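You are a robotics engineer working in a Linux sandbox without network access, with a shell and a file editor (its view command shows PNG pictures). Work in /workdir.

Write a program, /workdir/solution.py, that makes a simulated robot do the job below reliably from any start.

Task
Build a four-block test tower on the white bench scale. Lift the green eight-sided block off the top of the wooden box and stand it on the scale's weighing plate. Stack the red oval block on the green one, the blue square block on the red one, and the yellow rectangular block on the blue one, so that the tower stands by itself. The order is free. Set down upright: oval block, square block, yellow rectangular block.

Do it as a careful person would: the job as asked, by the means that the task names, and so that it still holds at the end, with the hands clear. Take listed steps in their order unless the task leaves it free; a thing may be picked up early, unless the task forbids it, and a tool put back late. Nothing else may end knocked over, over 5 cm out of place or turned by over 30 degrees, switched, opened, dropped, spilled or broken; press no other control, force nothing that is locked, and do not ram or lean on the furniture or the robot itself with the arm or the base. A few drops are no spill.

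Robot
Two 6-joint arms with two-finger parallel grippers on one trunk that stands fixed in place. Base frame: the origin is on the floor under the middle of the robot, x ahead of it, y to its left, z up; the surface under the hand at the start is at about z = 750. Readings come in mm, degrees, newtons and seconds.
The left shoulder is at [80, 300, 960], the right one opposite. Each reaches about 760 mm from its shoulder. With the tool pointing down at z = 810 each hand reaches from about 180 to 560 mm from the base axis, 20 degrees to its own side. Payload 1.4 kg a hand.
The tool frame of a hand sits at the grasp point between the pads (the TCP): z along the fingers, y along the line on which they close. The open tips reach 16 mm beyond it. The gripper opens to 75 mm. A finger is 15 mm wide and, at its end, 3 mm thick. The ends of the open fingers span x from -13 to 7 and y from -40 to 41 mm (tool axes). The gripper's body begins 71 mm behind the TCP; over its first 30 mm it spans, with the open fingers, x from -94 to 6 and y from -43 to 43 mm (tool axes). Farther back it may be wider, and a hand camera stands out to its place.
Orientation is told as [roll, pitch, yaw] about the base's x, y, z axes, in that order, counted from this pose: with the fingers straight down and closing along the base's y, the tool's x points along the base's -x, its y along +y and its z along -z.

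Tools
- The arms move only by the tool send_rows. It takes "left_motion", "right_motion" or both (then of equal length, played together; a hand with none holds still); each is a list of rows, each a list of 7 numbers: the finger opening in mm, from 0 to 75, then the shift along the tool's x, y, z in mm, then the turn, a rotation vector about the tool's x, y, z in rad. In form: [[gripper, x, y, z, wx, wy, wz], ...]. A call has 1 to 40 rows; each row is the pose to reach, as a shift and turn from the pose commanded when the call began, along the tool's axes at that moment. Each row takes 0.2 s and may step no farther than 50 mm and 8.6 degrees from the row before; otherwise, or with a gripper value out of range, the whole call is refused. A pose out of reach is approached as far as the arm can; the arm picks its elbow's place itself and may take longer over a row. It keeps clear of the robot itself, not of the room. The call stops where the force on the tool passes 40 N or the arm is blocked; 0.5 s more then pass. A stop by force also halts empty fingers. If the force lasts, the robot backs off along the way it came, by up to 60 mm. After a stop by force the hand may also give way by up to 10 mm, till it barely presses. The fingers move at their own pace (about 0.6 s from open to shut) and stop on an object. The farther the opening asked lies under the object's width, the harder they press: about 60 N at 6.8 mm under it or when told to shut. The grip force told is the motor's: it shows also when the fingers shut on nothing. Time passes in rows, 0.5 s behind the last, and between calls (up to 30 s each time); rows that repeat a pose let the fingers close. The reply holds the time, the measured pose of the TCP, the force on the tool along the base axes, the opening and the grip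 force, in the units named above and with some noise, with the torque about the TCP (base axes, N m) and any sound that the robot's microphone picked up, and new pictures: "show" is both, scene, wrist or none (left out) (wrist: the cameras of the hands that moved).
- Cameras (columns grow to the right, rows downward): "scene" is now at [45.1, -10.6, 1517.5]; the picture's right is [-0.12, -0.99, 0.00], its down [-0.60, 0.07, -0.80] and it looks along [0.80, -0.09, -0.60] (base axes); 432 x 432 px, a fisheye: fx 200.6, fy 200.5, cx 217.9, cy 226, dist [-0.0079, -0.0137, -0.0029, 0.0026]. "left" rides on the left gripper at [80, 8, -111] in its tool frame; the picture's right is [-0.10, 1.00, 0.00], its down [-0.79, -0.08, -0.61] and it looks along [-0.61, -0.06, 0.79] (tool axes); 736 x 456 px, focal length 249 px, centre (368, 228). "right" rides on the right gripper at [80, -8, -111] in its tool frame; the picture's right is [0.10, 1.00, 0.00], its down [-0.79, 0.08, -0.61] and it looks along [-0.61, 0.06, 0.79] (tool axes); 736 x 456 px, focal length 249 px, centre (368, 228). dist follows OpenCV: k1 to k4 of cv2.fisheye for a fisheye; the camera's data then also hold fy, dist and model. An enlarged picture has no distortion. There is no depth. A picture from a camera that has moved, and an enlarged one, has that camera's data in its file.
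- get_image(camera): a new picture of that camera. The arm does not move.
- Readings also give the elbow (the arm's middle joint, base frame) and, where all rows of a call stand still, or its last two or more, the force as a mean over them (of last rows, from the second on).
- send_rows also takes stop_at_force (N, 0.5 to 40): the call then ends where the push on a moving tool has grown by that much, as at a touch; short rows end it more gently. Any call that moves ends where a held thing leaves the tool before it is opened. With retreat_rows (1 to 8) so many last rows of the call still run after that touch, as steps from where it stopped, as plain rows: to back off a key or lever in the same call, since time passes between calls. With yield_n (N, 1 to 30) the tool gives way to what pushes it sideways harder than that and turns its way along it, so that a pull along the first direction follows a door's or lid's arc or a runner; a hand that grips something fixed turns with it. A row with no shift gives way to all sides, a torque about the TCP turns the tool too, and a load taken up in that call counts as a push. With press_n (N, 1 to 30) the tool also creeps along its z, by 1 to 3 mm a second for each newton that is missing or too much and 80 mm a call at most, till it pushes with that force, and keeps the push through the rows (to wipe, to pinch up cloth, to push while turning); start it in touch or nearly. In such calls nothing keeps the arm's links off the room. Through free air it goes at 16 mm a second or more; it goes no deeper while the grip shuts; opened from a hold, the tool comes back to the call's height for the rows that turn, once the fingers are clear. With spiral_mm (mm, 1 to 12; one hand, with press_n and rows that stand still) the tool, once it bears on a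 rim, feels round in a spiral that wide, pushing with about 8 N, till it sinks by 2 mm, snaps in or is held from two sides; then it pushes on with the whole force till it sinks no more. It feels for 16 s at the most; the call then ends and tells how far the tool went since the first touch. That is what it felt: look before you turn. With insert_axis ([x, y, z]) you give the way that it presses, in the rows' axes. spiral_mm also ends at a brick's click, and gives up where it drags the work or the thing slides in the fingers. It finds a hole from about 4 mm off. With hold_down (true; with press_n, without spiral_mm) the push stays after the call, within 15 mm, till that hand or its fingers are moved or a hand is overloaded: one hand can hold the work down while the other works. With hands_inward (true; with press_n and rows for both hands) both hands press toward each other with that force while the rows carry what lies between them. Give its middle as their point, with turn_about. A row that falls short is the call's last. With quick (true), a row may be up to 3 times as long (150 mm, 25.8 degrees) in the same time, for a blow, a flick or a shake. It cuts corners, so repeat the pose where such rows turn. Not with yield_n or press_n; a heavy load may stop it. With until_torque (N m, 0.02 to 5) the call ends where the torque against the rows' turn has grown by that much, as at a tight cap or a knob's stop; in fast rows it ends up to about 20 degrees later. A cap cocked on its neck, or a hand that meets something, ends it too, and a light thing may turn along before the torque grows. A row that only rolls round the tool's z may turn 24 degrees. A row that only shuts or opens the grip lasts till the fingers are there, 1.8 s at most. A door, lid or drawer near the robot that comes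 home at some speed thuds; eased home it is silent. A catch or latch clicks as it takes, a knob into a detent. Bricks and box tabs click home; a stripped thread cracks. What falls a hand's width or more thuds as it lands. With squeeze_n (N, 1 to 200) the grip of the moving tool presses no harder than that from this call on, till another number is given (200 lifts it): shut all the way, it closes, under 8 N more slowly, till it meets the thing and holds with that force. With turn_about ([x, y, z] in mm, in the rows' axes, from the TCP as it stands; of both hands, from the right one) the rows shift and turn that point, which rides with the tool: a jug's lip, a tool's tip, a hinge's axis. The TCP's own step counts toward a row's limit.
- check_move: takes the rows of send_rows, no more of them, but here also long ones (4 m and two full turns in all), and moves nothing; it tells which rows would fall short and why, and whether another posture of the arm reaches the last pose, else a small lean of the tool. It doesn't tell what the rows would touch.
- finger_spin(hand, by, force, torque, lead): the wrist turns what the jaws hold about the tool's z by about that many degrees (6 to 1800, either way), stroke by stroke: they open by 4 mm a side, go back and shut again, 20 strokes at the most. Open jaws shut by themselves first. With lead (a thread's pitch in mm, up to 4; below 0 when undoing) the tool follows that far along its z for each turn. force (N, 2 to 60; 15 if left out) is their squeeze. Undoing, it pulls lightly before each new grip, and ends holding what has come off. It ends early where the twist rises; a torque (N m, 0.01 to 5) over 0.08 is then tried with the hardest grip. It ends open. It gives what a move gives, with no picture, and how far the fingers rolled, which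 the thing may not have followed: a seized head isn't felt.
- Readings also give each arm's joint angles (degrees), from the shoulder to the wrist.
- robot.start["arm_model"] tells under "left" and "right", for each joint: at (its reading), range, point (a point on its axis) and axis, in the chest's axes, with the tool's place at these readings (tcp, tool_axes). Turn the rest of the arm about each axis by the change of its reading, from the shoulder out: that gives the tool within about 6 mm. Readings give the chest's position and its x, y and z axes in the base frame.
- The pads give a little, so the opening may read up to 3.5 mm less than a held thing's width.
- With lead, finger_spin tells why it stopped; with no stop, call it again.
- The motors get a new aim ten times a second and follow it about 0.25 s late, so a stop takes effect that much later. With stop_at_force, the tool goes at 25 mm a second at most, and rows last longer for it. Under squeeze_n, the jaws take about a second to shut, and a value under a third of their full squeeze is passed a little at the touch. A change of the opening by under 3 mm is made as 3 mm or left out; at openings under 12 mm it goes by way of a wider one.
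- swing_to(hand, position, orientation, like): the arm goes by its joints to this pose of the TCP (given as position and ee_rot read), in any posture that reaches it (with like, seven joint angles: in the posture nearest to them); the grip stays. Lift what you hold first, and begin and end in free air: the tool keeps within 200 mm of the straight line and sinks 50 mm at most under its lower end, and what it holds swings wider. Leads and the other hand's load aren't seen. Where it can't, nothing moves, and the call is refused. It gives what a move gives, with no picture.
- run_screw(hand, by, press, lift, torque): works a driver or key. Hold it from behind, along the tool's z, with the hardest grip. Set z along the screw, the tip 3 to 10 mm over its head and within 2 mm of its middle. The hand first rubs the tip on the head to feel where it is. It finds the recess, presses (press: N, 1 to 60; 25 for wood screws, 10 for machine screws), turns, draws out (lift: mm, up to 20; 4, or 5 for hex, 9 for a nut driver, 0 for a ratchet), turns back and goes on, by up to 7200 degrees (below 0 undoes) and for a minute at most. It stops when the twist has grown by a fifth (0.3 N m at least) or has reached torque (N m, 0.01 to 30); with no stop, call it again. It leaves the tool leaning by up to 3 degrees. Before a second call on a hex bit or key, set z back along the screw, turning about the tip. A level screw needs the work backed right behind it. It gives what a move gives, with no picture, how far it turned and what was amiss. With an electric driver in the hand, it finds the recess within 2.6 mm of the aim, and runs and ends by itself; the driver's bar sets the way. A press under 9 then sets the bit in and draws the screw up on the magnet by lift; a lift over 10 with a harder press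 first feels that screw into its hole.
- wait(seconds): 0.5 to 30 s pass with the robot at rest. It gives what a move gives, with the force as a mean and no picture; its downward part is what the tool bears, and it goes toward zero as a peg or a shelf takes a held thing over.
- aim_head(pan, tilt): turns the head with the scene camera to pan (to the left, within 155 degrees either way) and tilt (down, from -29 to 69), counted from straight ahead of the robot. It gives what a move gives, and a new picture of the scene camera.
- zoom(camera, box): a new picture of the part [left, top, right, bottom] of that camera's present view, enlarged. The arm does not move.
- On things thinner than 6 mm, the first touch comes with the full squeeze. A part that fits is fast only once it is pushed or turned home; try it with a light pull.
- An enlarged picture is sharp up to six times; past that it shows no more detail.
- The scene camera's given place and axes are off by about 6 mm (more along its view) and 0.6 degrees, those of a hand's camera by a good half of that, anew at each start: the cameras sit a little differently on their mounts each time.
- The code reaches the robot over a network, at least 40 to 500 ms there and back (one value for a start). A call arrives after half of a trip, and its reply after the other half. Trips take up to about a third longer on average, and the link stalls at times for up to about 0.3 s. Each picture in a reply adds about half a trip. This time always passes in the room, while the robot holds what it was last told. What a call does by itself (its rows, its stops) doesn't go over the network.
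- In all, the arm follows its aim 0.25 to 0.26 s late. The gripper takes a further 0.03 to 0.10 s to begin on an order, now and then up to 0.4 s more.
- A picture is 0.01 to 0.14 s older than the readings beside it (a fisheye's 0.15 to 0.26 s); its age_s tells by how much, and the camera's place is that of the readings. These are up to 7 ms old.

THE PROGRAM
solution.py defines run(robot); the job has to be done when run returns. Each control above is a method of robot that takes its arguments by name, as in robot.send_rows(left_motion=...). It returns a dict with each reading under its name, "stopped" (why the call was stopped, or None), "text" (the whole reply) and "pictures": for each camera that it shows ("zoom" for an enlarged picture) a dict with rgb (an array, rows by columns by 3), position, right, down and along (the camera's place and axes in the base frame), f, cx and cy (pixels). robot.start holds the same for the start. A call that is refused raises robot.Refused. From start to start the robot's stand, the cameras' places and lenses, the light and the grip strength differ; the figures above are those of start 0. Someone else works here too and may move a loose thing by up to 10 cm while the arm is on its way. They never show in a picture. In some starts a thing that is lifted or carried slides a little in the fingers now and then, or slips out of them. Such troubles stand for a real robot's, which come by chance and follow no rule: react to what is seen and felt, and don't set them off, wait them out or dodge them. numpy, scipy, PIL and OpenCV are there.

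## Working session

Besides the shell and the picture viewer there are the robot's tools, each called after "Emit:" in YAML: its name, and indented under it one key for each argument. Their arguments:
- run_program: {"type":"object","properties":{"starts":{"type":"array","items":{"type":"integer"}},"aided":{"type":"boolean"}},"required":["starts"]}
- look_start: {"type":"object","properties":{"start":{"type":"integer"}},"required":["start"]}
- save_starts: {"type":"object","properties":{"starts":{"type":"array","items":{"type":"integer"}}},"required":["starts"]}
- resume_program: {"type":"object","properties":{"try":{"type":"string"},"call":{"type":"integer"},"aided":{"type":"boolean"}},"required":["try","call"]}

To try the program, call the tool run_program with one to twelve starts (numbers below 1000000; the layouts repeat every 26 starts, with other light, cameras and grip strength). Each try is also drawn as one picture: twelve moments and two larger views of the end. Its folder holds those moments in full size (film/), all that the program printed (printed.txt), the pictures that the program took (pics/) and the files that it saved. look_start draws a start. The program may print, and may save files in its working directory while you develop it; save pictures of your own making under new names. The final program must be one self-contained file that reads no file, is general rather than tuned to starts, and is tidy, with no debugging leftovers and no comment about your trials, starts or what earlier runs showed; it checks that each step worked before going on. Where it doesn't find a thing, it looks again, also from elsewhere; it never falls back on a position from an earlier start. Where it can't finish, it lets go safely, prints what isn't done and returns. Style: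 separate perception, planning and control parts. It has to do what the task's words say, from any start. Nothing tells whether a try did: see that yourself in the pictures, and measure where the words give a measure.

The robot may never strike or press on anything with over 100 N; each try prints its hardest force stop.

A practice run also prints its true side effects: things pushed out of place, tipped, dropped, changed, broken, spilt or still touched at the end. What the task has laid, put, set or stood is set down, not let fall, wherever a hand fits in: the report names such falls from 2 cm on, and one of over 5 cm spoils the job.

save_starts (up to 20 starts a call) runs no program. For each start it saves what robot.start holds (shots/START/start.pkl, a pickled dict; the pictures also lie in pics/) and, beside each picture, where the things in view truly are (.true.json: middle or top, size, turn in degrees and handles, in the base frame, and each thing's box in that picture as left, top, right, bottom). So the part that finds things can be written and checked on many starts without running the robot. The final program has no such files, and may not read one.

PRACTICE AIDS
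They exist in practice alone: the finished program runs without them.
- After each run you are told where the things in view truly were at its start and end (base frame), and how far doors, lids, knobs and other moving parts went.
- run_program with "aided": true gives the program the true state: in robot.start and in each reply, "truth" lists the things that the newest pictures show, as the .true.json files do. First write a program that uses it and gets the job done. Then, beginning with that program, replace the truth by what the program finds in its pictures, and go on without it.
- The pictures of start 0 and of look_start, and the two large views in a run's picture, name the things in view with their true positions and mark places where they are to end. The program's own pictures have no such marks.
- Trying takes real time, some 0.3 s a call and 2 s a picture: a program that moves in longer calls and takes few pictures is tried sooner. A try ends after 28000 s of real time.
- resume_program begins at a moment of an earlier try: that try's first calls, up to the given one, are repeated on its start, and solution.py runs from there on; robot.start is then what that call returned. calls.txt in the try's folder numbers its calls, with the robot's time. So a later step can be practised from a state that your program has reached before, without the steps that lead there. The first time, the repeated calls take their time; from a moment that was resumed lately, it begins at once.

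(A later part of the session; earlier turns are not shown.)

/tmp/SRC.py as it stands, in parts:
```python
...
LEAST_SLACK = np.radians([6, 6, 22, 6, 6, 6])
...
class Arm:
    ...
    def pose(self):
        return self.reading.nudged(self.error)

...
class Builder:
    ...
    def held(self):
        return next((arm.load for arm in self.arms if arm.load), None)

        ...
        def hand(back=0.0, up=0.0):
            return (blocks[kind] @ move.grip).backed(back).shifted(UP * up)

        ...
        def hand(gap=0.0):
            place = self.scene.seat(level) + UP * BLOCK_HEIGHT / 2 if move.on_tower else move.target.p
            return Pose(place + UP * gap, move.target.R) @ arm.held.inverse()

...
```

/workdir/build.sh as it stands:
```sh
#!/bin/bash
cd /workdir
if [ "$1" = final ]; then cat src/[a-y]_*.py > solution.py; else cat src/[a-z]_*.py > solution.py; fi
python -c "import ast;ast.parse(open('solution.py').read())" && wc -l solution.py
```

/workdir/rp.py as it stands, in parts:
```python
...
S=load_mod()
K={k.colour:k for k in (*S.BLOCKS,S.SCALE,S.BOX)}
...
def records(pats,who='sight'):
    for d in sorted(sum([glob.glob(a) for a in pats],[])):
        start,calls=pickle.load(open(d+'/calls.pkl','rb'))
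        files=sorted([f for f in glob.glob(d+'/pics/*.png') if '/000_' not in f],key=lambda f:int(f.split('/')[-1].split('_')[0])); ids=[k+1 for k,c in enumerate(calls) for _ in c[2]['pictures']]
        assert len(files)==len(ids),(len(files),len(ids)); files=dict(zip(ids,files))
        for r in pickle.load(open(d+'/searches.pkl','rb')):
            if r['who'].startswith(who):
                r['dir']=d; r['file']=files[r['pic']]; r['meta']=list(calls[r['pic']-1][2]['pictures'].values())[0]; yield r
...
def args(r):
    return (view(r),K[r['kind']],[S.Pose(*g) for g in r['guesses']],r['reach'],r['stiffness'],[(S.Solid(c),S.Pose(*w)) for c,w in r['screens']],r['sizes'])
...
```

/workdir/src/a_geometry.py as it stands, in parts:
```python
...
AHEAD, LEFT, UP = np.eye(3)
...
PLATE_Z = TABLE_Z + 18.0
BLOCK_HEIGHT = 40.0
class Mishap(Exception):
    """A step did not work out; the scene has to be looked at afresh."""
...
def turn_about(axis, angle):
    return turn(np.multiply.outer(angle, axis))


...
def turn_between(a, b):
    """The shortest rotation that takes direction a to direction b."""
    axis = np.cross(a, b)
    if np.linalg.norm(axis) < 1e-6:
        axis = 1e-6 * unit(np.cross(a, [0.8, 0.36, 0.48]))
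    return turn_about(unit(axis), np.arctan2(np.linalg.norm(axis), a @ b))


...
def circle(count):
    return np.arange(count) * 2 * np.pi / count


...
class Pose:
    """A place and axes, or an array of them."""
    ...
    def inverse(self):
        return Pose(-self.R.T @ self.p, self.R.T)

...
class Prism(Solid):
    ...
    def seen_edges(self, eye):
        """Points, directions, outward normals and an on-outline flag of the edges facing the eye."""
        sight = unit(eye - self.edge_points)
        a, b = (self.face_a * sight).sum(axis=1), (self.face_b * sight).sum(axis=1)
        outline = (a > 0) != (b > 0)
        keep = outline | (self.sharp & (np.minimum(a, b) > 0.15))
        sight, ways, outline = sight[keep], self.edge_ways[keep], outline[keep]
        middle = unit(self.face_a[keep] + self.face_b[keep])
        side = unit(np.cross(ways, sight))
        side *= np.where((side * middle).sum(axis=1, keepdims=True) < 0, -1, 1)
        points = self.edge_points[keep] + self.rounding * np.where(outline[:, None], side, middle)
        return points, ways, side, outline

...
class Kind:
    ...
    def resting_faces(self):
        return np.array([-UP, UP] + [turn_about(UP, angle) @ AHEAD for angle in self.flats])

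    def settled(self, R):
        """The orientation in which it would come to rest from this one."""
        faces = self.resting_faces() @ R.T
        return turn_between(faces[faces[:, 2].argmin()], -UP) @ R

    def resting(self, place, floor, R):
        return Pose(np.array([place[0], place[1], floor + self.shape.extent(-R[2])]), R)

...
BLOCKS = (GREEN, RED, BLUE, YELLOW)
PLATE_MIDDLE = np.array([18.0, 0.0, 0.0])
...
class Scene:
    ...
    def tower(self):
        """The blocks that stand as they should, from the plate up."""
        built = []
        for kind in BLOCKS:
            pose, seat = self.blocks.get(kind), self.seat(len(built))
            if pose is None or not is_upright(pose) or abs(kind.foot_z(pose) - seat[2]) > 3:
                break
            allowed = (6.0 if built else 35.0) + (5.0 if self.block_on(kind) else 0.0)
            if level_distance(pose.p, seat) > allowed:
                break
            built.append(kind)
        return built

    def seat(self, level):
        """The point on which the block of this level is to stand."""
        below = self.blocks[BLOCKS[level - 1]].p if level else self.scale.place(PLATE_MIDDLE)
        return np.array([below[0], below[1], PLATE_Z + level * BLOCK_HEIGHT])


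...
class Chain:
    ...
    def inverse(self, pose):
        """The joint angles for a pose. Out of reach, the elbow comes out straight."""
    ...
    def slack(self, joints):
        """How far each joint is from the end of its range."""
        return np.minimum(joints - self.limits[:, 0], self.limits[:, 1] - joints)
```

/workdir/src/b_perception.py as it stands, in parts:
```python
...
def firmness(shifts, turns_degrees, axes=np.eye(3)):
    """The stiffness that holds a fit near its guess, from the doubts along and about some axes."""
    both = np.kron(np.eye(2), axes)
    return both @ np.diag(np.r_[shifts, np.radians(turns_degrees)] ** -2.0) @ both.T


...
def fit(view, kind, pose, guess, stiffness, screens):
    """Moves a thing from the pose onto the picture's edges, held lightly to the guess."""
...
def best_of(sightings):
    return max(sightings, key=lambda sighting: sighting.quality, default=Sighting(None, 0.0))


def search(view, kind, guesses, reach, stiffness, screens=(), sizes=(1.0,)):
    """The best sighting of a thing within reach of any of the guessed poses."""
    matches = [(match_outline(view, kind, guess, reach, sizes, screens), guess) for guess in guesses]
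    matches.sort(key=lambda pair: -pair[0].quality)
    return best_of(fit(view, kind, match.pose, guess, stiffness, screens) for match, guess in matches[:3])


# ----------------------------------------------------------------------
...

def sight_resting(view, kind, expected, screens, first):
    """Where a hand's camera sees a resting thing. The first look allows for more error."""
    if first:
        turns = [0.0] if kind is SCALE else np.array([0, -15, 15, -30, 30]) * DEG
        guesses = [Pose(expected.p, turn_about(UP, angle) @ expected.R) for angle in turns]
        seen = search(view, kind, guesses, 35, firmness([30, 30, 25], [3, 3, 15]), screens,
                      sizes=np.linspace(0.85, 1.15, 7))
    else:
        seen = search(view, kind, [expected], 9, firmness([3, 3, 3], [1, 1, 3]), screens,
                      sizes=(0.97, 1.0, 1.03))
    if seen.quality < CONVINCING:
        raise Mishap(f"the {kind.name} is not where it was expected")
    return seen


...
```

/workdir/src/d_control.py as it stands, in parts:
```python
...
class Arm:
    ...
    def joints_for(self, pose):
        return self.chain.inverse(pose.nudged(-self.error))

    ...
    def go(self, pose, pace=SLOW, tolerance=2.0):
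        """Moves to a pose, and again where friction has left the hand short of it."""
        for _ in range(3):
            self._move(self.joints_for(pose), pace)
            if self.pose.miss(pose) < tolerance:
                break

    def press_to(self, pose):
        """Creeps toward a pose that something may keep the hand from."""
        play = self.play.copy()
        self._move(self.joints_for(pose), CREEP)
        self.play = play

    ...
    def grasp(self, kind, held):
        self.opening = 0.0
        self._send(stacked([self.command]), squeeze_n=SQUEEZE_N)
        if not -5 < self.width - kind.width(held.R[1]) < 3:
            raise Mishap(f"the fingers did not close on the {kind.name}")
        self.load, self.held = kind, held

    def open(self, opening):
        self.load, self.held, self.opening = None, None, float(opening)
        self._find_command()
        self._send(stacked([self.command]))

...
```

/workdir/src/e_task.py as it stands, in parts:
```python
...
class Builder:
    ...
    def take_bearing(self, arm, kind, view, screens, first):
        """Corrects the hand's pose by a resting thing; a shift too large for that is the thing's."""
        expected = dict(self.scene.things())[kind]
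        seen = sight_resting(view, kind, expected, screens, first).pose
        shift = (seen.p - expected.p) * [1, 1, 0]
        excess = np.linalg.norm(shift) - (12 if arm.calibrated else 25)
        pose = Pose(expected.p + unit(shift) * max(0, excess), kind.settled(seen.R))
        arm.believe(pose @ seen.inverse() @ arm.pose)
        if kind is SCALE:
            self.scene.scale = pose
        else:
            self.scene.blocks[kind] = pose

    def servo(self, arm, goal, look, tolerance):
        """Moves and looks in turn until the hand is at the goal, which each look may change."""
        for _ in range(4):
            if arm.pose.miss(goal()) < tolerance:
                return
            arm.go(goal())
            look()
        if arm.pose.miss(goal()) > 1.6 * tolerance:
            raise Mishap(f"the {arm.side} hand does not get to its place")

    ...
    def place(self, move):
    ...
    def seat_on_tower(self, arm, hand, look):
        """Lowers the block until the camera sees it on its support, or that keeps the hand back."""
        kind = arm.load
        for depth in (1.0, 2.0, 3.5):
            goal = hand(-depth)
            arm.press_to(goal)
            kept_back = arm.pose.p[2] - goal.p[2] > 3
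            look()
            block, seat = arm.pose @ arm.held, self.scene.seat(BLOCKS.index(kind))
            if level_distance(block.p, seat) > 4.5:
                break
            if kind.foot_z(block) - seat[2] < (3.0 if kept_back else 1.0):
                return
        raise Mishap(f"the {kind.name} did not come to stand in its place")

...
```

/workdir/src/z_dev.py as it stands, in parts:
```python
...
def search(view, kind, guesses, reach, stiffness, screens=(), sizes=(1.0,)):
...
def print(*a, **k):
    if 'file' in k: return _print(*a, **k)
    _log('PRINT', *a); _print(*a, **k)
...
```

View /workdir/o.png

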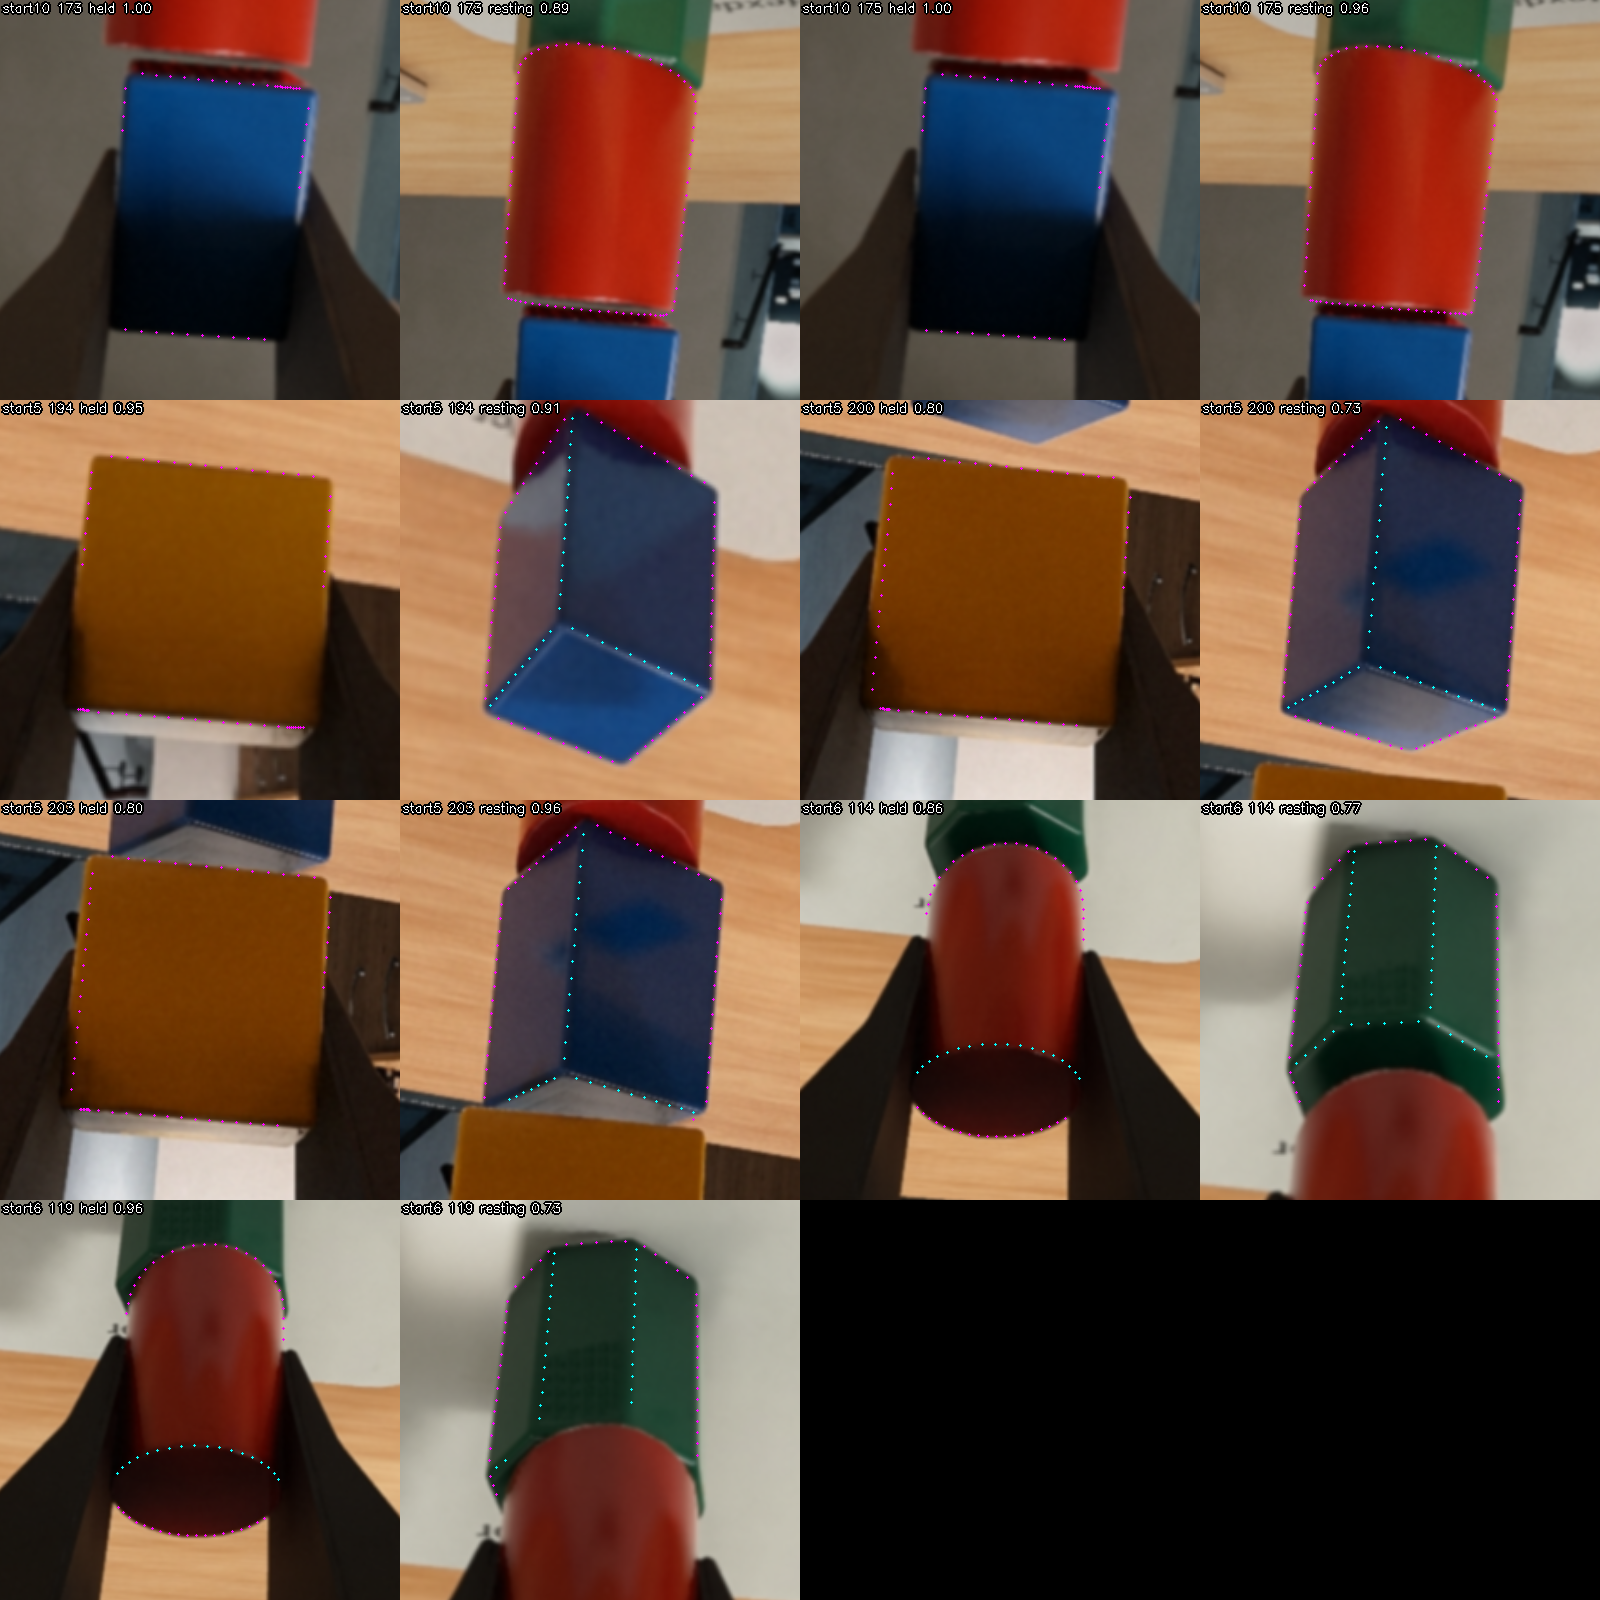

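```bash
cd /workdir && cat > t14.py <<'E'
from rp import *
import collections,sys
DEG=S.DEG
R=list(records(sys.argv[1].split(',')))
MOUNT=None
def hand_of(r):
    # blinds come first among the screens and ride on the hand
    return S.Pose(*r['screens'][0][1])
def squared(kind,held):
    sides=S.turn_about(S.UP,S.circle(max(4,len(kind.flats))))@S.AHEAD
    sides=np.vstack([sides,S.UP,-S.UP])@held.R.T
    return S.Pose(held.p*[1,0,1],S.turn_between(sides[sides[:,1].argmax()],S.LEFT)@held.R)
def run(mode,sh,tu,sq=True,verbose=False):
    pairs=collections.defaultdict(list); Q=collections.defaultdict(list); key=None; prev=None
    for r in R:
        if r['who']=='sight_held':
            if r['reach']>10: continue
            v,kind,g,reach,st,scr,sizes=args(r); hand=hand_of(r)
            if prev is None or key!=(r['dir'],r['kind']) or r['call']-last>7:
                anchor=hand.inverse()@g[0]
                if sq: anchor=squared(kind,anchor)
                cur=anchor
            key=(r['dir'],r['kind']); last=r['call']
            guess=hand@(anchor if mode=='anchor' else cur)
            st=S.firmness(sh,tu,hand.R)
            s=S.search(v,kind,[guess],reach,st,scr,sizes)
            if mode!='old': s=S.best_of([s,S.fit(v,kind,guess,guess,st,scr)])
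            cur=hand.inverse()@s.pose; r['new']=s; Q[r['kind']].append(s.quality); prev=r
        elif prev is not None and prev['call']==r['call'] and prev['dir']==r['dir'] and r['kind']!='white':
            if 'rest' not in r:
                a=args(r); s=S.search(*a)
                if r['reach']<20: s=S.best_of([s,S.fit(a[0],a[1],a[2][0],a[2][0],a[4],a[5])])
                r['rest']=s
            s=r['rest']
            a,b=r['truth'].get(prev['kind']),r['truth'].get(r['kind'])
            true=np.array(a['centre'])-np.array(b['centre'])
            k=K[r['kind']]; fix=k.settled(s.pose.R)@s.pose.R.T
            est=fix@(prev['new'].pose.p-s.pose.p)
            tilt=np.degrees(np.arccos(min(1,abs((fix@prev['new'].pose.R)[2,2]))))
            if true[2]<60: pairs[prev['kind']].append(np.r_[est-true,tilt-a['tilt']])
    print(mode,sh,tu,sq,' '.join('%s q%.2f/%.2f'%(k[:2],min(v),np.median(v)) for k,v in Q.items()))
    for k,v in pairs.items(): v=np.array(v); print('   ',k[:3],'mean',v.mean(0),'sd',v.std(0),'max',np.abs(v).max(0))
if __name__=='__main__':
    for a in eval(sys.argv[2]): run(*a)
E
python t14.py 'runs/007_*' "[('old',[3,2,3],[1,3,1.5],False),('anchor',[1.5,1.5,1.5],[1,1.5,1]),('anchor',[.7,1,.7],[.7,.7,.7])]"
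sed -i 's/np.minimum(a, b) > 0.15/np.minimum(a, b) > 0.04/' src/a_geometry.py
python t14.py 'runs/007_*' "[('old',[3,2,3],[1,3,1.5],False),('anchor',[1.5,1.5,1.5],[1,1.5,1]),('anchor',[.7,1,.7],[.7,.7,.7])]"
```

```text
old [3, 2, 3] [1, 3, 1.5] False gr q0.62/0.70 re q0.83/0.94 bl q0.72/0.98 ye q0.68/0.92
    red mean [-1.5 -0.3  0.5 -0.5] sd [1.1 0.4 0.8 0.5] max [4.  1.1 2.1 1.5]
    blu mean [ 1.6 -0.2 -0.  -2.1] sd [1.8 1.5 1.  1.8] max [5.4 4.1 2.2 5.6]
    yel mean [-0.4 -0.   0.  -1.9] sd [2.1 0.9 1.2 2.5] max [6.2 2.8 2.8 8.7]
anchor [1.5, 1.5, 1.5] [1, 1.5, 1] True gr q0.55/0.71 re q0.71/0.90 bl q0.59/0.91 ye q0.62/0.83
    red mean [-0.6 -0.   0.  -0. ] sd [1.6 0.4 1.  0.5] max [3.9 0.8 2.  1.7]
    blu mean [-0.1 -0.5  0.3 -0.9] sd [1.8 1.  1.1 2.2] max [4.3 2.2 3.1 5.5]
    yel mean [ 0.7 -0.  -0.3  0.1] sd [1.5 0.4 0.8 0.8] max [4.6 1.1 1.6 2.1]
anchor [0.7, 1, 0.7] [0.7, 0.7, 0.7] True gr q0.55/0.70 re q0.76/0.82 bl q0.30/0.82 ye q0.48/0.82
    red mean [ 0.1  0.1 -0.2 -0.1] sd [2.1 0.4 1.1 0.5] max [4.  1.3 2.5 1.9]
    blu mean [-0.5 -0.6  1.8 -1.1] sd [1.8 1.  2.1 2.1] max [4.8 2.8 4.8 5.7]
    yel mean [1.8 0.3 0.2 0.3] sd [1.3 0.4 1.3 0.9] max [4.5 1.2 3.2 2.5]
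old [3, 2, 3] [1, 3, 1.5] False gr q0.65/0.75 re q0.83/0.93 bl q0.69/0.98 ye q0.68/0.92
    red mean [-1.5 -0.3  0.5 -0.5] sd [1.1 0.4 0.8 0.5] max [4.  1.1 2.1 1.5]
    blu mean [ 1.8 -0.1 -0.1 -2.1] sd [1.7 1.5 1.  1.7] max [5.4 4.1 2.2 5.6]
    yel mean [-0.5 -0.   0.  -1.9] sd [2.1 0.9 1.1 2.5] max [6.3 2.8 2.8 8.7]
anchor [1.5, 1.5, 1.5] [1, 1.5, 1] True gr q0.64/0.74 re q0.72/0.91 bl q0.47/0.91 ye q0.62/0.83
    red mean [-0.6 -0.   0.  -0. ] sd [1.6 0.4 1.  0.5] max [3.9 0.8 2.  1.7]
    blu mean [ 0.  -0.4  0.2 -1. ] sd [1.6 0.9 1.  2.1] max [4.3 2.2 3.  5.5]
    yel mean [ 0.7 -0.  -0.3  0.1] sd [1.5 0.4 0.8 0.8] max [4.6 1.1 1.6 2.1]
anchor [0.7, 1, 0.7] [0.7, 0.7, 0.7] True gr q0.59/0.72 re q0.76/0.83 bl q0.30/0.82 ye q0.48/0.82
    red mean [ 0.1  0.2 -0.2 -0.1] sd [2.1 0.4 1.1 0.5] max [3.9 1.2 2.5 1.9]
    blu mean [-0.3 -0.6  1.7 -1.1] sd [1.6 0.9 2.  2.1] max [4.9 2.8 4.8 5.7]
    yel mean [1.8 0.3 0.2 0.3] sd [1.3 0.4 1.3 0.9] max [4.5 1.2 3.2 2.5]
```

```bash
cd /workdir && python - <<'E'
def sub(p,a,b):
    s=open(p).read(); assert s.count(a)==1,(p,a,s.count(a)); open(p,'w').write(s.replace(a,b))
g='src/a_geometry.py'; b='src/b_perception.py'; d='src/d_control.py'; e='src/e_task.py'
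sub(g,'''    def resting(self, place, floor, R):''','''    def nearest_twin(self, pose, other):
        """Of the poses that look the same as this one, the nearest to the other."""
        twins = pose.R @ turn_about(UP, circle(self.folds))
        return Pose(pose.p, twins[(twins * other.R).sum(axis=(1, 2)).argmax()])

    def squared(self, held):
        """Its pose in the tool's frame once the fingers have centred and aligned it."""
        faces = self.resting_faces() @ held.R.T
        face = faces[np.abs(faces[:, 1]).argmax()]
        aligned = abs(face[1]) > np.cos(20 * DEG)
        return Pose(held.p * [1, 0, 1], turn_between(face, np.sign(face[1]) * LEFT) @ held.R if aligned else held.R)

    def resting(self, place, floor, R):''')
sub(g,'''            pose, seat = self.blocks.get(kind), self.seat(len(built))
''','''            pose, seat = self.blocks.get(kind), self.seat(len(built))
''')
sub(g,'''        """The point on which the block of this level is to stand."""
        below = self.blocks[BLOCKS[level - 1]].p if level else self.scale.place(PLATE_MIDDLE)
        return np.array([below[0], below[1], PLATE_Z + level * BLOCK_HEIGHT])
''','''        """The point on which the block of this level is to stand, offsetting any lean of the tower."""
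        below = [self.blocks[kind].p for kind in BLOCKS[:level]] or [self.scale.place(PLATE_MIDDLE)]
        x, y, _ = below[-1] + np.clip(np.mean(below, axis=0) - below[-1], -1.5, 1.5)
        return np.array([x, y, PLATE_Z + level * BLOCK_HEIGHT])
''')
sub(b,'''    matches.sort(key=lambda pair: -pair[0].quality)
    return best_of(fit(view, kind, match.pose, guess, stiffness, screens) for match, guess in matches[:3])
''','''    matches.sort(key=lambda pair: -pair[0].quality)
    starts = [(match.pose, guess) for match, guess in matches[:3]] + [(guess, guess) for guess in guesses[:1]]
    return best_of(fit(view, kind, start, guess, stiffness, screens) for start, guess in starts)
''')
sub(b,'''        raise Mishap(f"the {kind.name} is not where it was expected")
    return seen
''','''        raise Mishap(f"the {kind.name} is not where it was expected")
    return kind.nearest_twin(seen.pose, expected)
''')
sub(e,"sight_resting(view, kind, expected, screens, first).pose","sight_resting(view, kind, expected, screens, first)")
sub(d,"self.load, self.held = kind, held\n","self.load, self.held = kind, kind.squared(held)\n")
sub(e,'''                return
            arm.go(goal())
''','''                return
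            if (arm.chain.slack(arm.joints_for(goal())) < LEAST_SLACK / 2).any():
                raise Mishap(f"the {arm.side} hand cannot reach its place")
            arm.go(goal())
''')
sub(e,'''        for depth in (1.0, 2.0, 3.5):
            goal = hand(-depth)
            arm.press_to(goal)
            kept_back = arm.pose.p[2] - goal.p[2] > 3
''','''        for depth in (1.0, 1.5, 3.0):
            goal = hand(-depth)
            arm.press_to(goal)
            kept_back = arm.pose.p[2] - goal.p[2] > 2
''')
sub(e,"(3.0 if kept_back else 1.0)","(3.0 if kept_back else 1.5)")
E
./build.sh
```

```text
1517 solution.py
```

Emit:
run_program:
  starts: [1001,2002,3003,40004,50005,600006,700007,800008]
  aided: true

```text
start 1001: the program ran to its end; ended at 279 s after 201 calls; force stops 0; side effects: none; picture: runs/008_start1001/film.png
truly, at the start (base frame, mm): octagon block middle [544.0, 47.0, 913.0], turned -90.0 degrees; bench scale pan top [538.0, -150.0, 768.0], turned -90.0 degrees; oval block middle [500.0, 250.0, 770.0], turned -90.0 degrees; square block middle [380.0, 10.0, 764.0], turned -90.0 degrees; rectangle block middle [400.0, 200.0, 770.0], turned -90.0 degrees; bench scale tare button middle [434.0, -205.0, 769.0], slid to -0.0 (shut 0.0, open 2.0); sliding lid middle [552.0, 151.0, 829.0], slid to -0.0 (shut 0.0, open 120.0); bench scale middle [520.0, -150.0, 759.0], turned -90.0 degrees; clover block middle [530.0, 88.0, 814.0], turned -4.0 degrees; hexagon block middle [525.0, 92.0, 776.0], turned -70.0 degrees; shape sorter box middle [568.0, 92.0, 821.0], turned -74.0 degrees; diamond block middle [537.0, 39.0, 819.0], turned -40.0 degrees; round peg middle [485.0, -590.0, 784.0], turned -90.0 degrees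; mobile phone middle [677.0, -395.0, 754.0], turned -94.0 degrees; square peg middle [485.0, -640.0, 784.0], turned -90.0 degrees; sorting tray middle [450.0, -650.0, 762.0], turned -90.0 degrees
truly, at the end (base frame, mm): octagon block middle [538.0, -150.0, 788.0], turned -118.0 degrees; bench scale pan top [538.0, -150.0, 768.0], turned -90.0 degrees; oval block middle [540.0, -150.0, 828.0], turned -74.0 degrees; square block middle [537.0, -151.0, 868.0], turned 90.0 degrees; rectangle block middle [539.0, -150.0, 908.0], turned -164.0 degrees; bench scale tare button middle [434.0, -205.0, 769.0], slid to -0.0 (shut 0.0, open 2.0); square peg middle [485.0, -640.0, 784.0], turned -90.0 degrees; sorting tray middle [450.0, -650.0, 762.0], turned -90.0 degrees; hexagonal peg middle [485.0, -690.0, 784.0], turned -90.0 degrees; sliding lid middle [552.0, 151.0, 829.0], slid to -0.0 (shut 0.0, open 120.0); bench scale middle [520.0, -150.0, 759.0], turned -90.0 degrees; mobile phone middle [677.0, -395.0, 754.0], turned -94.0 degrees; clover block middle [530.0, 88.0, 814.0], turned -4.0 degrees; hexagon block middle [525.0, 92.0, 776.0], turned -70.0 degrees; shape sorter box middle [568.0, 92.0, 821.0], turned -74.0 degrees
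truly, parts that move: bench scale tare button slides from 0 (shut) to 2 (open) mm: -0 at the start, -0 to -0 on the way, -0 at the end; sliding lid slides from 0 (shut) to 120 (open) mm: -0 at the start, -0 to -0 on the way, -0 at the end
The tower stands: green, red, blue and yellow on the scale.

start 2002: the program ran to its end; ended at 339 s after 243 calls; force stops 0; side effects: none; picture: runs/008_start2002/film.png
truly, at the start (base frame, mm): octagon block middle [594.0, 47.0, 913.0], turned -90.0 degrees; bench scale pan top [588.0, -150.0, 768.0], turned -90.0 degrees; oval block middle [550.0, 250.0, 770.0], turned -90.0 degrees; square block middle [430.0, 10.0, 764.0], turned -90.0 degrees; rectangle block middle [450.0, 200.0, 770.0], turned -90.0 degrees; bench scale middle [570.0, -150.0, 759.0], turned -90.0 degrees; sliding lid middle [602.0, 151.0, 829.0], slid to -0.0 (shut 0.0, open 120.0); clover block middle [580.0, 88.0, 814.0], turned -4.0 degrees; hexagon block middle [575.0, 92.0, 776.0], turned -70.0 degrees; shape sorter box middle [618.0, 92.0, 821.0], turned -74.0 degrees; diamond block middle [587.0, 39.0, 819.0], turned -40.0 degrees; round peg middle [535.0, -590.0, 784.0], turned -90.0 degrees; mobile phone middle [727.0, -395.0, 754.0], turned -94.0 degrees; square peg middle [535.0, -640.0, 784.0], turned -90.0 degrees; sorting tray middle [500.0, -650.0, 762.0], turned -90.0 degrees; hexagonal peg middle [535.0, -690.0, 784.0], turned -90.0 degrees
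truly, at the end (base frame, mm): octagon block middle [589.0, -148.0, 788.0], turned -74.0 degrees; bench scale pan top [588.0, -150.0, 768.0], turned -90.0 degrees; oval block middle [593.0, -147.0, 828.0], turned -75.0 degrees; square block middle [593.0, -147.0, 868.0], turned 106.0 degrees; rectangle block middle [596.0, -146.0, 908.0], turned -75.0 degrees; bench scale tare button middle [484.0, -205.0, 769.0], slid to -0.0 (shut 0.0, open 2.0); square peg middle [535.0, -640.0, 784.0], turned -90.0 degrees; sorting tray middle [500.0, -650.0, 762.0], turned -90.0 degrees; hexagonal peg middle [535.0, -690.0, 784.0], turned -90.0 degrees; bench scale middle [570.0, -150.0, 759.0], turned -90.0 degrees; sliding lid middle [602.0, 151.0, 829.0], slid to -0.0 (shut 0.0, open 120.0); mobile phone middle [727.0, -395.0, 754.0], turned -94.0 degrees; hexagon block middle [575.0, 92.0, 776.0], turned -70.0 degrees
truly, parts that move: sliding lid slides from 0 (shut) to 120 (open) mm: -0 at the start, -0 to -0 on the way, -0 at the end; bench scale tare button slides from 0 (shut) to 2 (open) mm: -0 at the start, -0 to -0 on the way, -0 at the end
the green eight-sided block did not come to stand in its place
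The tower stands: green, red, blue and yellow on the scale.

start 3003: the program ran to its end; ended at 293 s after 205 calls; force stops 0; side effects: none; picture: runs/008_start3003/film.png
truly, at the start (base frame, mm): octagon block middle [544.0, 47.0, 913.0], turned -90.0 degrees; bench scale pan top [538.0, -150.0, 768.0], turned -90.0 degrees; oval block middle [500.0, 250.0, 770.0], turned -90.0 degrees; square block middle [380.0, 10.0, 764.0], turned -90.0 degrees; rectangle block middle [400.0, 200.0, 770.0], turned -90.0 degrees; bench scale tare button middle [434.0, -205.0, 769.0], slid to -0.0 (shut 0.0, open 2.0); sliding lid middle [552.0, 151.0, 829.0], slid to -0.0 (shut 0.0, open 120.0); bench scale middle [520.0, -150.0, 759.0], turned -90.0 degrees; clover block middle [530.0, 88.0, 814.0], turned -4.0 degrees; hexagon block middle [525.0, 92.0, 776.0], turned -70.0 degrees; shape sorter box middle [568.0, 92.0, 821.0], turned -74.0 degrees; diamond block middle [537.0, 39.0, 819.0], turned -40.0 degrees; round peg middle [485.0, -590.0, 784.0], turned -90.0 degrees; mobile phone middle [677.0, -395.0, 754.0], turned -94.0 degrees; square peg middle [485.0, -640.0, 784.0], turned -90.0 degrees; sorting tray middle [450.0, -650.0, 762.0], turned -90.0 degrees
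truly, at the end (base frame, mm): octagon block middle [541.0, -149.0, 788.0], turned -118.0 degrees; bench scale pan top [538.0, -150.0, 768.0], turned -90.0 degrees; oval block middle [544.0, -148.0, 828.0], turned -74.0 degrees; square block middle [539.0, -148.0, 868.0], turned 90.0 degrees; rectangle block middle [541.0, -148.0, 908.0], turned -163.0 degrees; bench scale tare button middle [434.0, -205.0, 769.0], slid to -0.0 (shut 0.0, open 2.0); square peg middle [485.0, -640.0, 784.0], turned -90.0 degrees; sorting tray middle [450.0, -650.0, 762.0], turned -90.0 degrees; hexagonal peg middle [485.0, -690.0, 784.0], turned -90.0 degrees; sliding lid middle [552.0, 151.0, 829.0], slid to -0.0 (shut 0.0, open 120.0); bench scale middle [520.0, -150.0, 759.0], turned -90.0 degrees; mobile phone middle [677.0, -395.0, 754.0], turned -94.0 degrees; clover block middle [530.0, 88.0, 814.0], turned -4.0 degrees; hexagon block middle [525.0, 92.0, 776.0], turned -70.0 degrees; shape sorter box middle [568.0, 92.0, 821.0], turned -74.0 degrees; peg board middle [670.0, -650.0, 765.0], turned -90.0 degrees
truly, parts that move: bench scale tare button slides from 0 (shut) to 2 (open) mm: -0 at the start, -0 to -0 on the way, -0 at the end; sliding lid slides from 0 (shut) to 120 (open) mm: -0 at the start, -0 to -0 on the way, -0 at the end
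The tower stands: green, red, blue and yellow on the scale.

start 40004: the program ran to its end; ended at 309 s after 213 calls; force stops 0; side effects: none; picture: runs/008_start40004/film.png
truly, at the start (base frame, mm): octagon block middle [594.0, 47.0, 913.0], turned -90.0 degrees; bench scale pan top [588.0, -150.0, 768.0], turned -90.0 degrees; oval block middle [550.0, 250.0, 770.0], turned -90.0 degrees; square block middle [430.0, 10.0, 764.0], turned -90.0 degrees; rectangle block middle [450.0, 200.0, 770.0], turned -90.0 degrees; bench scale tare button middle [484.0, -205.0, 769.0], slid to -0.0 (shut 0.0, open 2.0); bench scale middle [570.0, -150.0, 759.0], turned -90.0 degrees; sliding lid middle [602.0, 151.0, 829.0], slid to -0.0 (shut 0.0, open 120.0); clover block middle [580.0, 88.0, 814.0], turned -4.0 degrees; trapezoid block middle [648.0, 140.0, 779.0], turned 106.0 degrees; shape sorter box middle [618.0, 92.0, 821.0], turned -74.0 degrees; diamond block middle [587.0, 39.0, 819.0], turned -40.0 degrees; round peg middle [535.0, -590.0, 784.0], turned -90.0 degrees; mobile phone middle [727.0, -395.0, 754.0], turned -94.0 degrees; square peg middle [535.0, -640.0, 784.0], turned -90.0 degrees; sorting tray middle [500.0, -650.0, 762.0], turned -90.0 degrees
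truly, at the end (base frame, mm): octagon block middle [588.0, -152.0, 788.0], turned -74.0 degrees; bench scale pan top [588.0, -150.0, 768.0], turned -90.0 degrees; oval block middle [592.0, -151.0, 828.0], turned -77.0 degrees; square block middle [587.0, -152.0, 868.0], turned 103.0 degrees; rectangle block middle [588.0, -152.0, 908.0], turned -76.0 degrees; round peg middle [535.0, -590.0, 784.0], turned -90.0 degrees; bench scale tare button middle [484.0, -205.0, 769.0], slid to -0.0 (shut 0.0, open 2.0); sorting tray middle [500.0, -650.0, 762.0], turned -90.0 degrees; square peg middle [535.0, -640.0, 784.0], turned -90.0 degrees; hexagonal peg middle [535.0, -690.0, 784.0], turned -90.0 degrees; sliding lid middle [602.0, 151.0, 829.0], slid to -0.0 (shut 0.0, open 120.0); bench scale middle [570.0, -150.0, 759.0], turned -90.0 degrees; mobile phone middle [727.0, -395.0, 754.0], turned -94.0 degrees
truly, parts that move: bench scale tare button slides from 0 (shut) to 2 (open) mm: -0 at the start, -0 to -0 on the way, -0 at the end; sliding lid slides from 0 (shut) to 120 (open) mm: -0 at the start, -0 to -0 on the way, -0 at the end
The tower stands: green, red, blue and yellow on the scale.

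start 50005: the program ran to its end; ended at 302 s after 222 calls; force stops 0; side effects: none; picture: runs/008_start50005/film.png
truly, at the start (base frame, mm): octagon block middle [544.0, -3.0, 913.0], turned -90.0 degrees; bench scale pan top [538.0, -200.0, 768.0], turned -90.0 degrees; oval block middle [500.0, 200.0, 770.0], turned -90.0 degrees; square block middle [380.0, -40.0, 764.0], turned -90.0 degrees; rectangle block middle [400.0, 150.0, 770.0], turned -90.0 degrees; bench scale tare button middle [434.0, -255.0, 769.0], slid to -0.0 (shut 0.0, open 2.0); bench scale middle [520.0, -200.0, 759.0], turned -90.0 degrees; sliding lid middle [552.0, 101.0, 829.0], slid to -0.0 (shut 0.0, open 120.0); clover block middle [530.0, 38.0, 814.0], turned -4.0 degrees; hexagon block middle [525.0, 42.0, 776.0], turned -70.0 degrees; diamond block middle [537.0, -11.0, 819.0], turned -40.0 degrees; shape sorter box middle [568.0, 42.0, 821.0], turned -74.0 degrees; mobile phone middle [677.0, -445.0, 754.0], turned -94.0 degrees; round peg middle [485.0, -640.0, 784.0], turned -90.0 degrees; square peg middle [485.0, -690.0, 784.0], turned -90.0 degrees; sorting tray middle [450.0, -700.0, 762.0], turned -90.0 degrees
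truly, at the end (base frame, mm): octagon block middle [540.0, -199.0, 788.0], turned -118.0 degrees; bench scale pan top [538.0, -200.0, 768.0], turned -90.0 degrees; oval block middle [544.0, -198.0, 828.0], turned -74.0 degrees; square block middle [542.0, -202.0, 868.0], turned 137.0 degrees; rectangle block middle [545.0, -199.0, 908.0], turned -74.0 degrees; bench scale tare button middle [434.0, -255.0, 769.0], slid to -0.0 (shut 0.0, open 2.0); round peg middle [485.0, -640.0, 784.0], turned -90.0 degrees; bench scale middle [520.0, -200.0, 759.0], turned -90.0 degrees; square peg middle [485.0, -690.0, 784.0], turned -90.0 degrees; sorting tray middle [450.0, -700.0, 762.0], turned -90.0 degrees; mobile phone middle [677.0, -445.0, 754.0], turned -94.0 degrees; sliding lid middle [552.0, 101.0, 829.0], slid to -0.0 (shut 0.0, open 120.0); hexagonal peg middle [485.0, -740.0, 784.0], turned -90.0 degrees; clover block middle [530.0, 38.0, 814.0], turned -4.0 degrees; hexagon block middle [525.0, 42.0, 776.0], turned -70.0 degrees
truly, parts that move: bench scale tare button slides from 0 (shut) to 2 (open) mm: -0 at the start, -0 to -0 on the way, -0 at the end; sliding lid slides from 0 (shut) to 120 (open) mm: -0 at the start, -0 to -0 on the way, -0 at the end
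The tower stands: green, red, blue and yellow on the scale.

start 600006: the program ran to its end; ended at 426 s after 287 calls; force stops 0; side effects: none; picture: runs/008_start600006/film.png
truly, at the start (base frame, mm): octagon block middle [594.0, 47.0, 913.0], turned -90.0 degrees; bench scale pan top [588.0, -150.0, 768.0], turned -90.0 degrees; oval block middle [550.0, 250.0, 770.0], turned -90.0 degrees; square block middle [430.0, 10.0, 764.0], turned -90.0 degrees; rectangle block middle [450.0, 200.0, 770.0], turned -90.0 degrees; bench scale tare button middle [484.0, -205.0, 769.0], slid to -0.0 (shut 0.0, open 2.0); bench scale middle [570.0, -150.0, 759.0], turned -90.0 degrees; sliding lid middle [602.0, 151.0, 829.0], slid to -0.0 (shut 0.0, open 120.0); clover block middle [580.0, 88.0, 814.0], turned -4.0 degrees; shape sorter box middle [618.0, 92.0, 821.0], turned -74.0 degrees; diamond block middle [587.0, 39.0, 819.0], turned -40.0 degrees; round peg middle [535.0, -590.0, 784.0], turned -90.0 degrees; mobile phone middle [727.0, -395.0, 754.0], turned -94.0 degrees; square peg middle [535.0, -640.0, 784.0], turned -90.0 degrees; sorting tray middle [500.0, -650.0, 762.0], turned -90.0 degrees; hexagonal peg middle [535.0, -690.0, 784.0], turned -90.0 degrees
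truly, at the end (base frame, mm): octagon block middle [590.0, -154.0, 788.0], turned -73.0 degrees; bench scale pan top [588.0, -150.0, 768.0], turned -90.0 degrees; oval block middle [591.0, -153.0, 828.0], turned -76.0 degrees; square block middle [590.0, -153.0, 868.0], turned 89.0 degrees; rectangle block middle [590.0, -152.0, 908.0], turned -75.0 degrees; bench scale tare button middle [484.0, -205.0, 769.0], slid to -0.0 (shut 0.0, open 2.0); square peg middle [535.0, -640.0, 784.0], turned -90.0 degrees; sorting tray middle [500.0, -650.0, 762.0], turned -90.0 degrees; hexagonal peg middle [535.0, -690.0, 784.0], turned -90.0 degrees; sliding lid middle [602.0, 151.0, 829.0], slid to -0.0 (shut 0.0, open 120.0); bench scale middle [570.0, -150.0, 759.0], turned -90.0 degrees; mobile phone middle [727.0, -395.0, 754.0], turned -94.0 degrees
truly, parts that move: bench scale tare button slides from 0 (shut) to 2 (open) mm: -0 at the start, -0 to -0 on the way, -0 at the end; sliding lid slides from 0 (shut) to 120 (open) mm: -0 at the start, -0 to -0 on the way, -0 at the end
the red oval block is not where it was expected
the red oval block is not where it was expected
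The tower stands: green, red, blue and yellow on the scale.

start 700007: the program ran to its end; ended at 386 s after 234 calls; force stops 0; side effects: none; picture: runs/008_start700007/film.png
truly, at the start (base frame, mm): octagon block middle [544.0, 47.0, 913.0], turned -90.0 degrees; bench scale pan top [538.0, -150.0, 768.0], turned -90.0 degrees; oval block middle [500.0, 250.0, 770.0], turned -90.0 degrees; square block middle [380.0, 10.0, 764.0], turned -90.0 degrees; rectangle block middle [400.0, 200.0, 770.0], turned -90.0 degrees; bench scale tare button middle [434.0, -205.0, 769.0], slid to -0.0 (shut 0.0, open 2.0); sliding lid middle [552.0, 151.0, 829.0], slid to -0.0 (shut 0.0, open 120.0); bench scale middle [520.0, -150.0, 759.0], turned -90.0 degrees; clover block middle [530.0, 88.0, 814.0], turned -4.0 degrees; hexagon block middle [525.0, 92.0, 776.0], turned -70.0 degrees; shape sorter box middle [568.0, 92.0, 821.0], turned -74.0 degrees; diamond block middle [537.0, 39.0, 819.0], turned -40.0 degrees; round peg middle [485.0, -590.0, 784.0], turned -90.0 degrees; mobile phone middle [677.0, -395.0, 754.0], turned -94.0 degrees; square peg middle [485.0, -640.0, 784.0], turned -90.0 degrees; sorting tray middle [450.0, -650.0, 762.0], turned -90.0 degrees
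truly, at the end (base frame, mm): octagon block middle [538.0, -150.0, 788.0], turned -122.0 degrees; bench scale pan top [538.0, -150.0, 768.0], turned -90.0 degrees; oval block middle [538.0, -149.0, 828.0], turned -78.0 degrees; square block middle [538.0, -151.0, 868.0], turned 135.0 degrees; rectangle block middle [539.0, -150.0, 908.0], turned -78.0 degrees; bench scale tare button middle [434.0, -205.0, 769.0], slid to -0.0 (shut 0.0, open 2.0); round peg middle [485.0, -590.0, 784.0], turned -90.0 degrees; square peg middle [485.0, -640.0, 784.0], turned -90.0 degrees; sorting tray middle [450.0, -650.0, 762.0], turned -90.0 degrees; hexagonal peg middle [485.0, -690.0, 784.0], turned -90.0 degrees; sliding lid middle [552.0, 151.0, 829.0], slid to -0.0 (shut 0.0, open 120.0); bench scale middle [520.0, -150.0, 759.0], turned -90.0 degrees; mobile phone middle [677.0, -395.0, 754.0], turned -94.0 degrees; clover block middle [530.0, 88.0, 814.0], turned -4.0 degrees; hexagon block middle [525.0, 92.0, 776.0], turned -70.0 degrees; shape sorter box middle [568.0, 92.0, 821.0], turned -74.0 degrees
truly, parts that move: bench scale tare button slides from 0 (shut) to 2 (open) mm: -0 at the start, -0 to -0 on the way, -0 at the end; sliding lid slides from 0 (shut) to 120 (open) mm: -0 at the start, -0 to -0 on the way, -0 at the end
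The tower stands: green, red, blue and yellow on the scale.

start 800008: the program ran to its end; ended at 303 s after 200 calls; force stops 0; side effects: none; picture: runs/008_start800008/film.png
truly, at the start (base frame, mm): octagon block middle [544.0, -53.0, 913.0], turned -90.0 degrees; bench scale pan top [538.0, -250.0, 768.0], turned -90.0 degrees; oval block middle [500.0, 150.0, 770.0], turned -90.0 degrees; square block middle [380.0, -90.0, 764.0], turned -90.0 degrees; rectangle block middle [400.0, 100.0, 770.0], turned -90.0 degrees; bench scale tare button middle [434.0, -305.0, 769.0], slid to -0.0 (shut 0.0, open 2.0); bench scale middle [520.0, -250.0, 759.0], turned -90.0 degrees; diamond block middle [537.0, -61.0, 819.0], turned -40.0 degrees; network plug middle [672.0, 347.0, 776.0], turned -100.0 degrees; sliding lid middle [552.0, 51.0, 829.0], slid to -0.0 (shut 0.0, open 120.0); round power plug middle [668.0, 371.0, 771.0], turned -100.0 degrees; clover block middle [530.0, -12.0, 814.0], turned -4.0 degrees; star block middle [581.0, -47.0, 779.0], turned -59.0 degrees; shape sorter box middle [568.0, -8.0, 821.0], turned -74.0 degrees; hexagon block middle [525.0, -8.0, 776.0], turned -70.0 degrees; trapezoid block middle [598.0, 40.0, 779.0], turned 106.0 degrees
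truly, at the end (base frame, mm): octagon block middle [539.0, -249.0, 788.0], turned -132.0 degrees; bench scale pan top [538.0, -250.0, 768.0], turned -90.0 degrees; oval block middle [540.0, -249.0, 828.0], turned -90.0 degrees; square block middle [540.0, -252.0, 868.0], turned 120.0 degrees; rectangle block middle [538.0, -251.0, 908.0], turned -89.0 degrees; bench scale tare button middle [434.0, -305.0, 769.0], slid to -0.0 (shut 0.0, open 2.0); bench scale middle [520.0, -250.0, 759.0], turned -90.0 degrees; round peg middle [485.0, -690.0, 784.0], turned -90.0 degrees; round power plug middle [668.0, 371.0, 771.0], turned -100.0 degrees; network plug middle [672.0, 347.0, 776.0], turned -100.0 degrees; square peg middle [485.0, -740.0, 784.0], turned -90.0 degrees; sorting tray middle [450.0, -750.0, 762.0], turned -90.0 degrees; mobile phone middle [677.0, -495.0, 754.0], turned -94.0 degrees; diamond block middle [537.0, -61.0, 819.0], turned -40.0 degrees; hexagonal peg middle [485.0, -790.0, 784.0], turned -90.0 degrees; sliding lid middle [552.0, 51.0, 829.0], slid to -0.0 (shut 0.0, open 120.0)
truly, parts that move: bench scale tare button slides from 0 (shut) to 2 (open) mm: -0 at the start, -0 to -0 on the way, -0 at the end; sliding lid slides from 0 (shut) to 120 (open) mm: -0 at the start, -0 to -0 on the way, -0 at the end
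The tower stands: green, red, blue and yellow on the scale.
```

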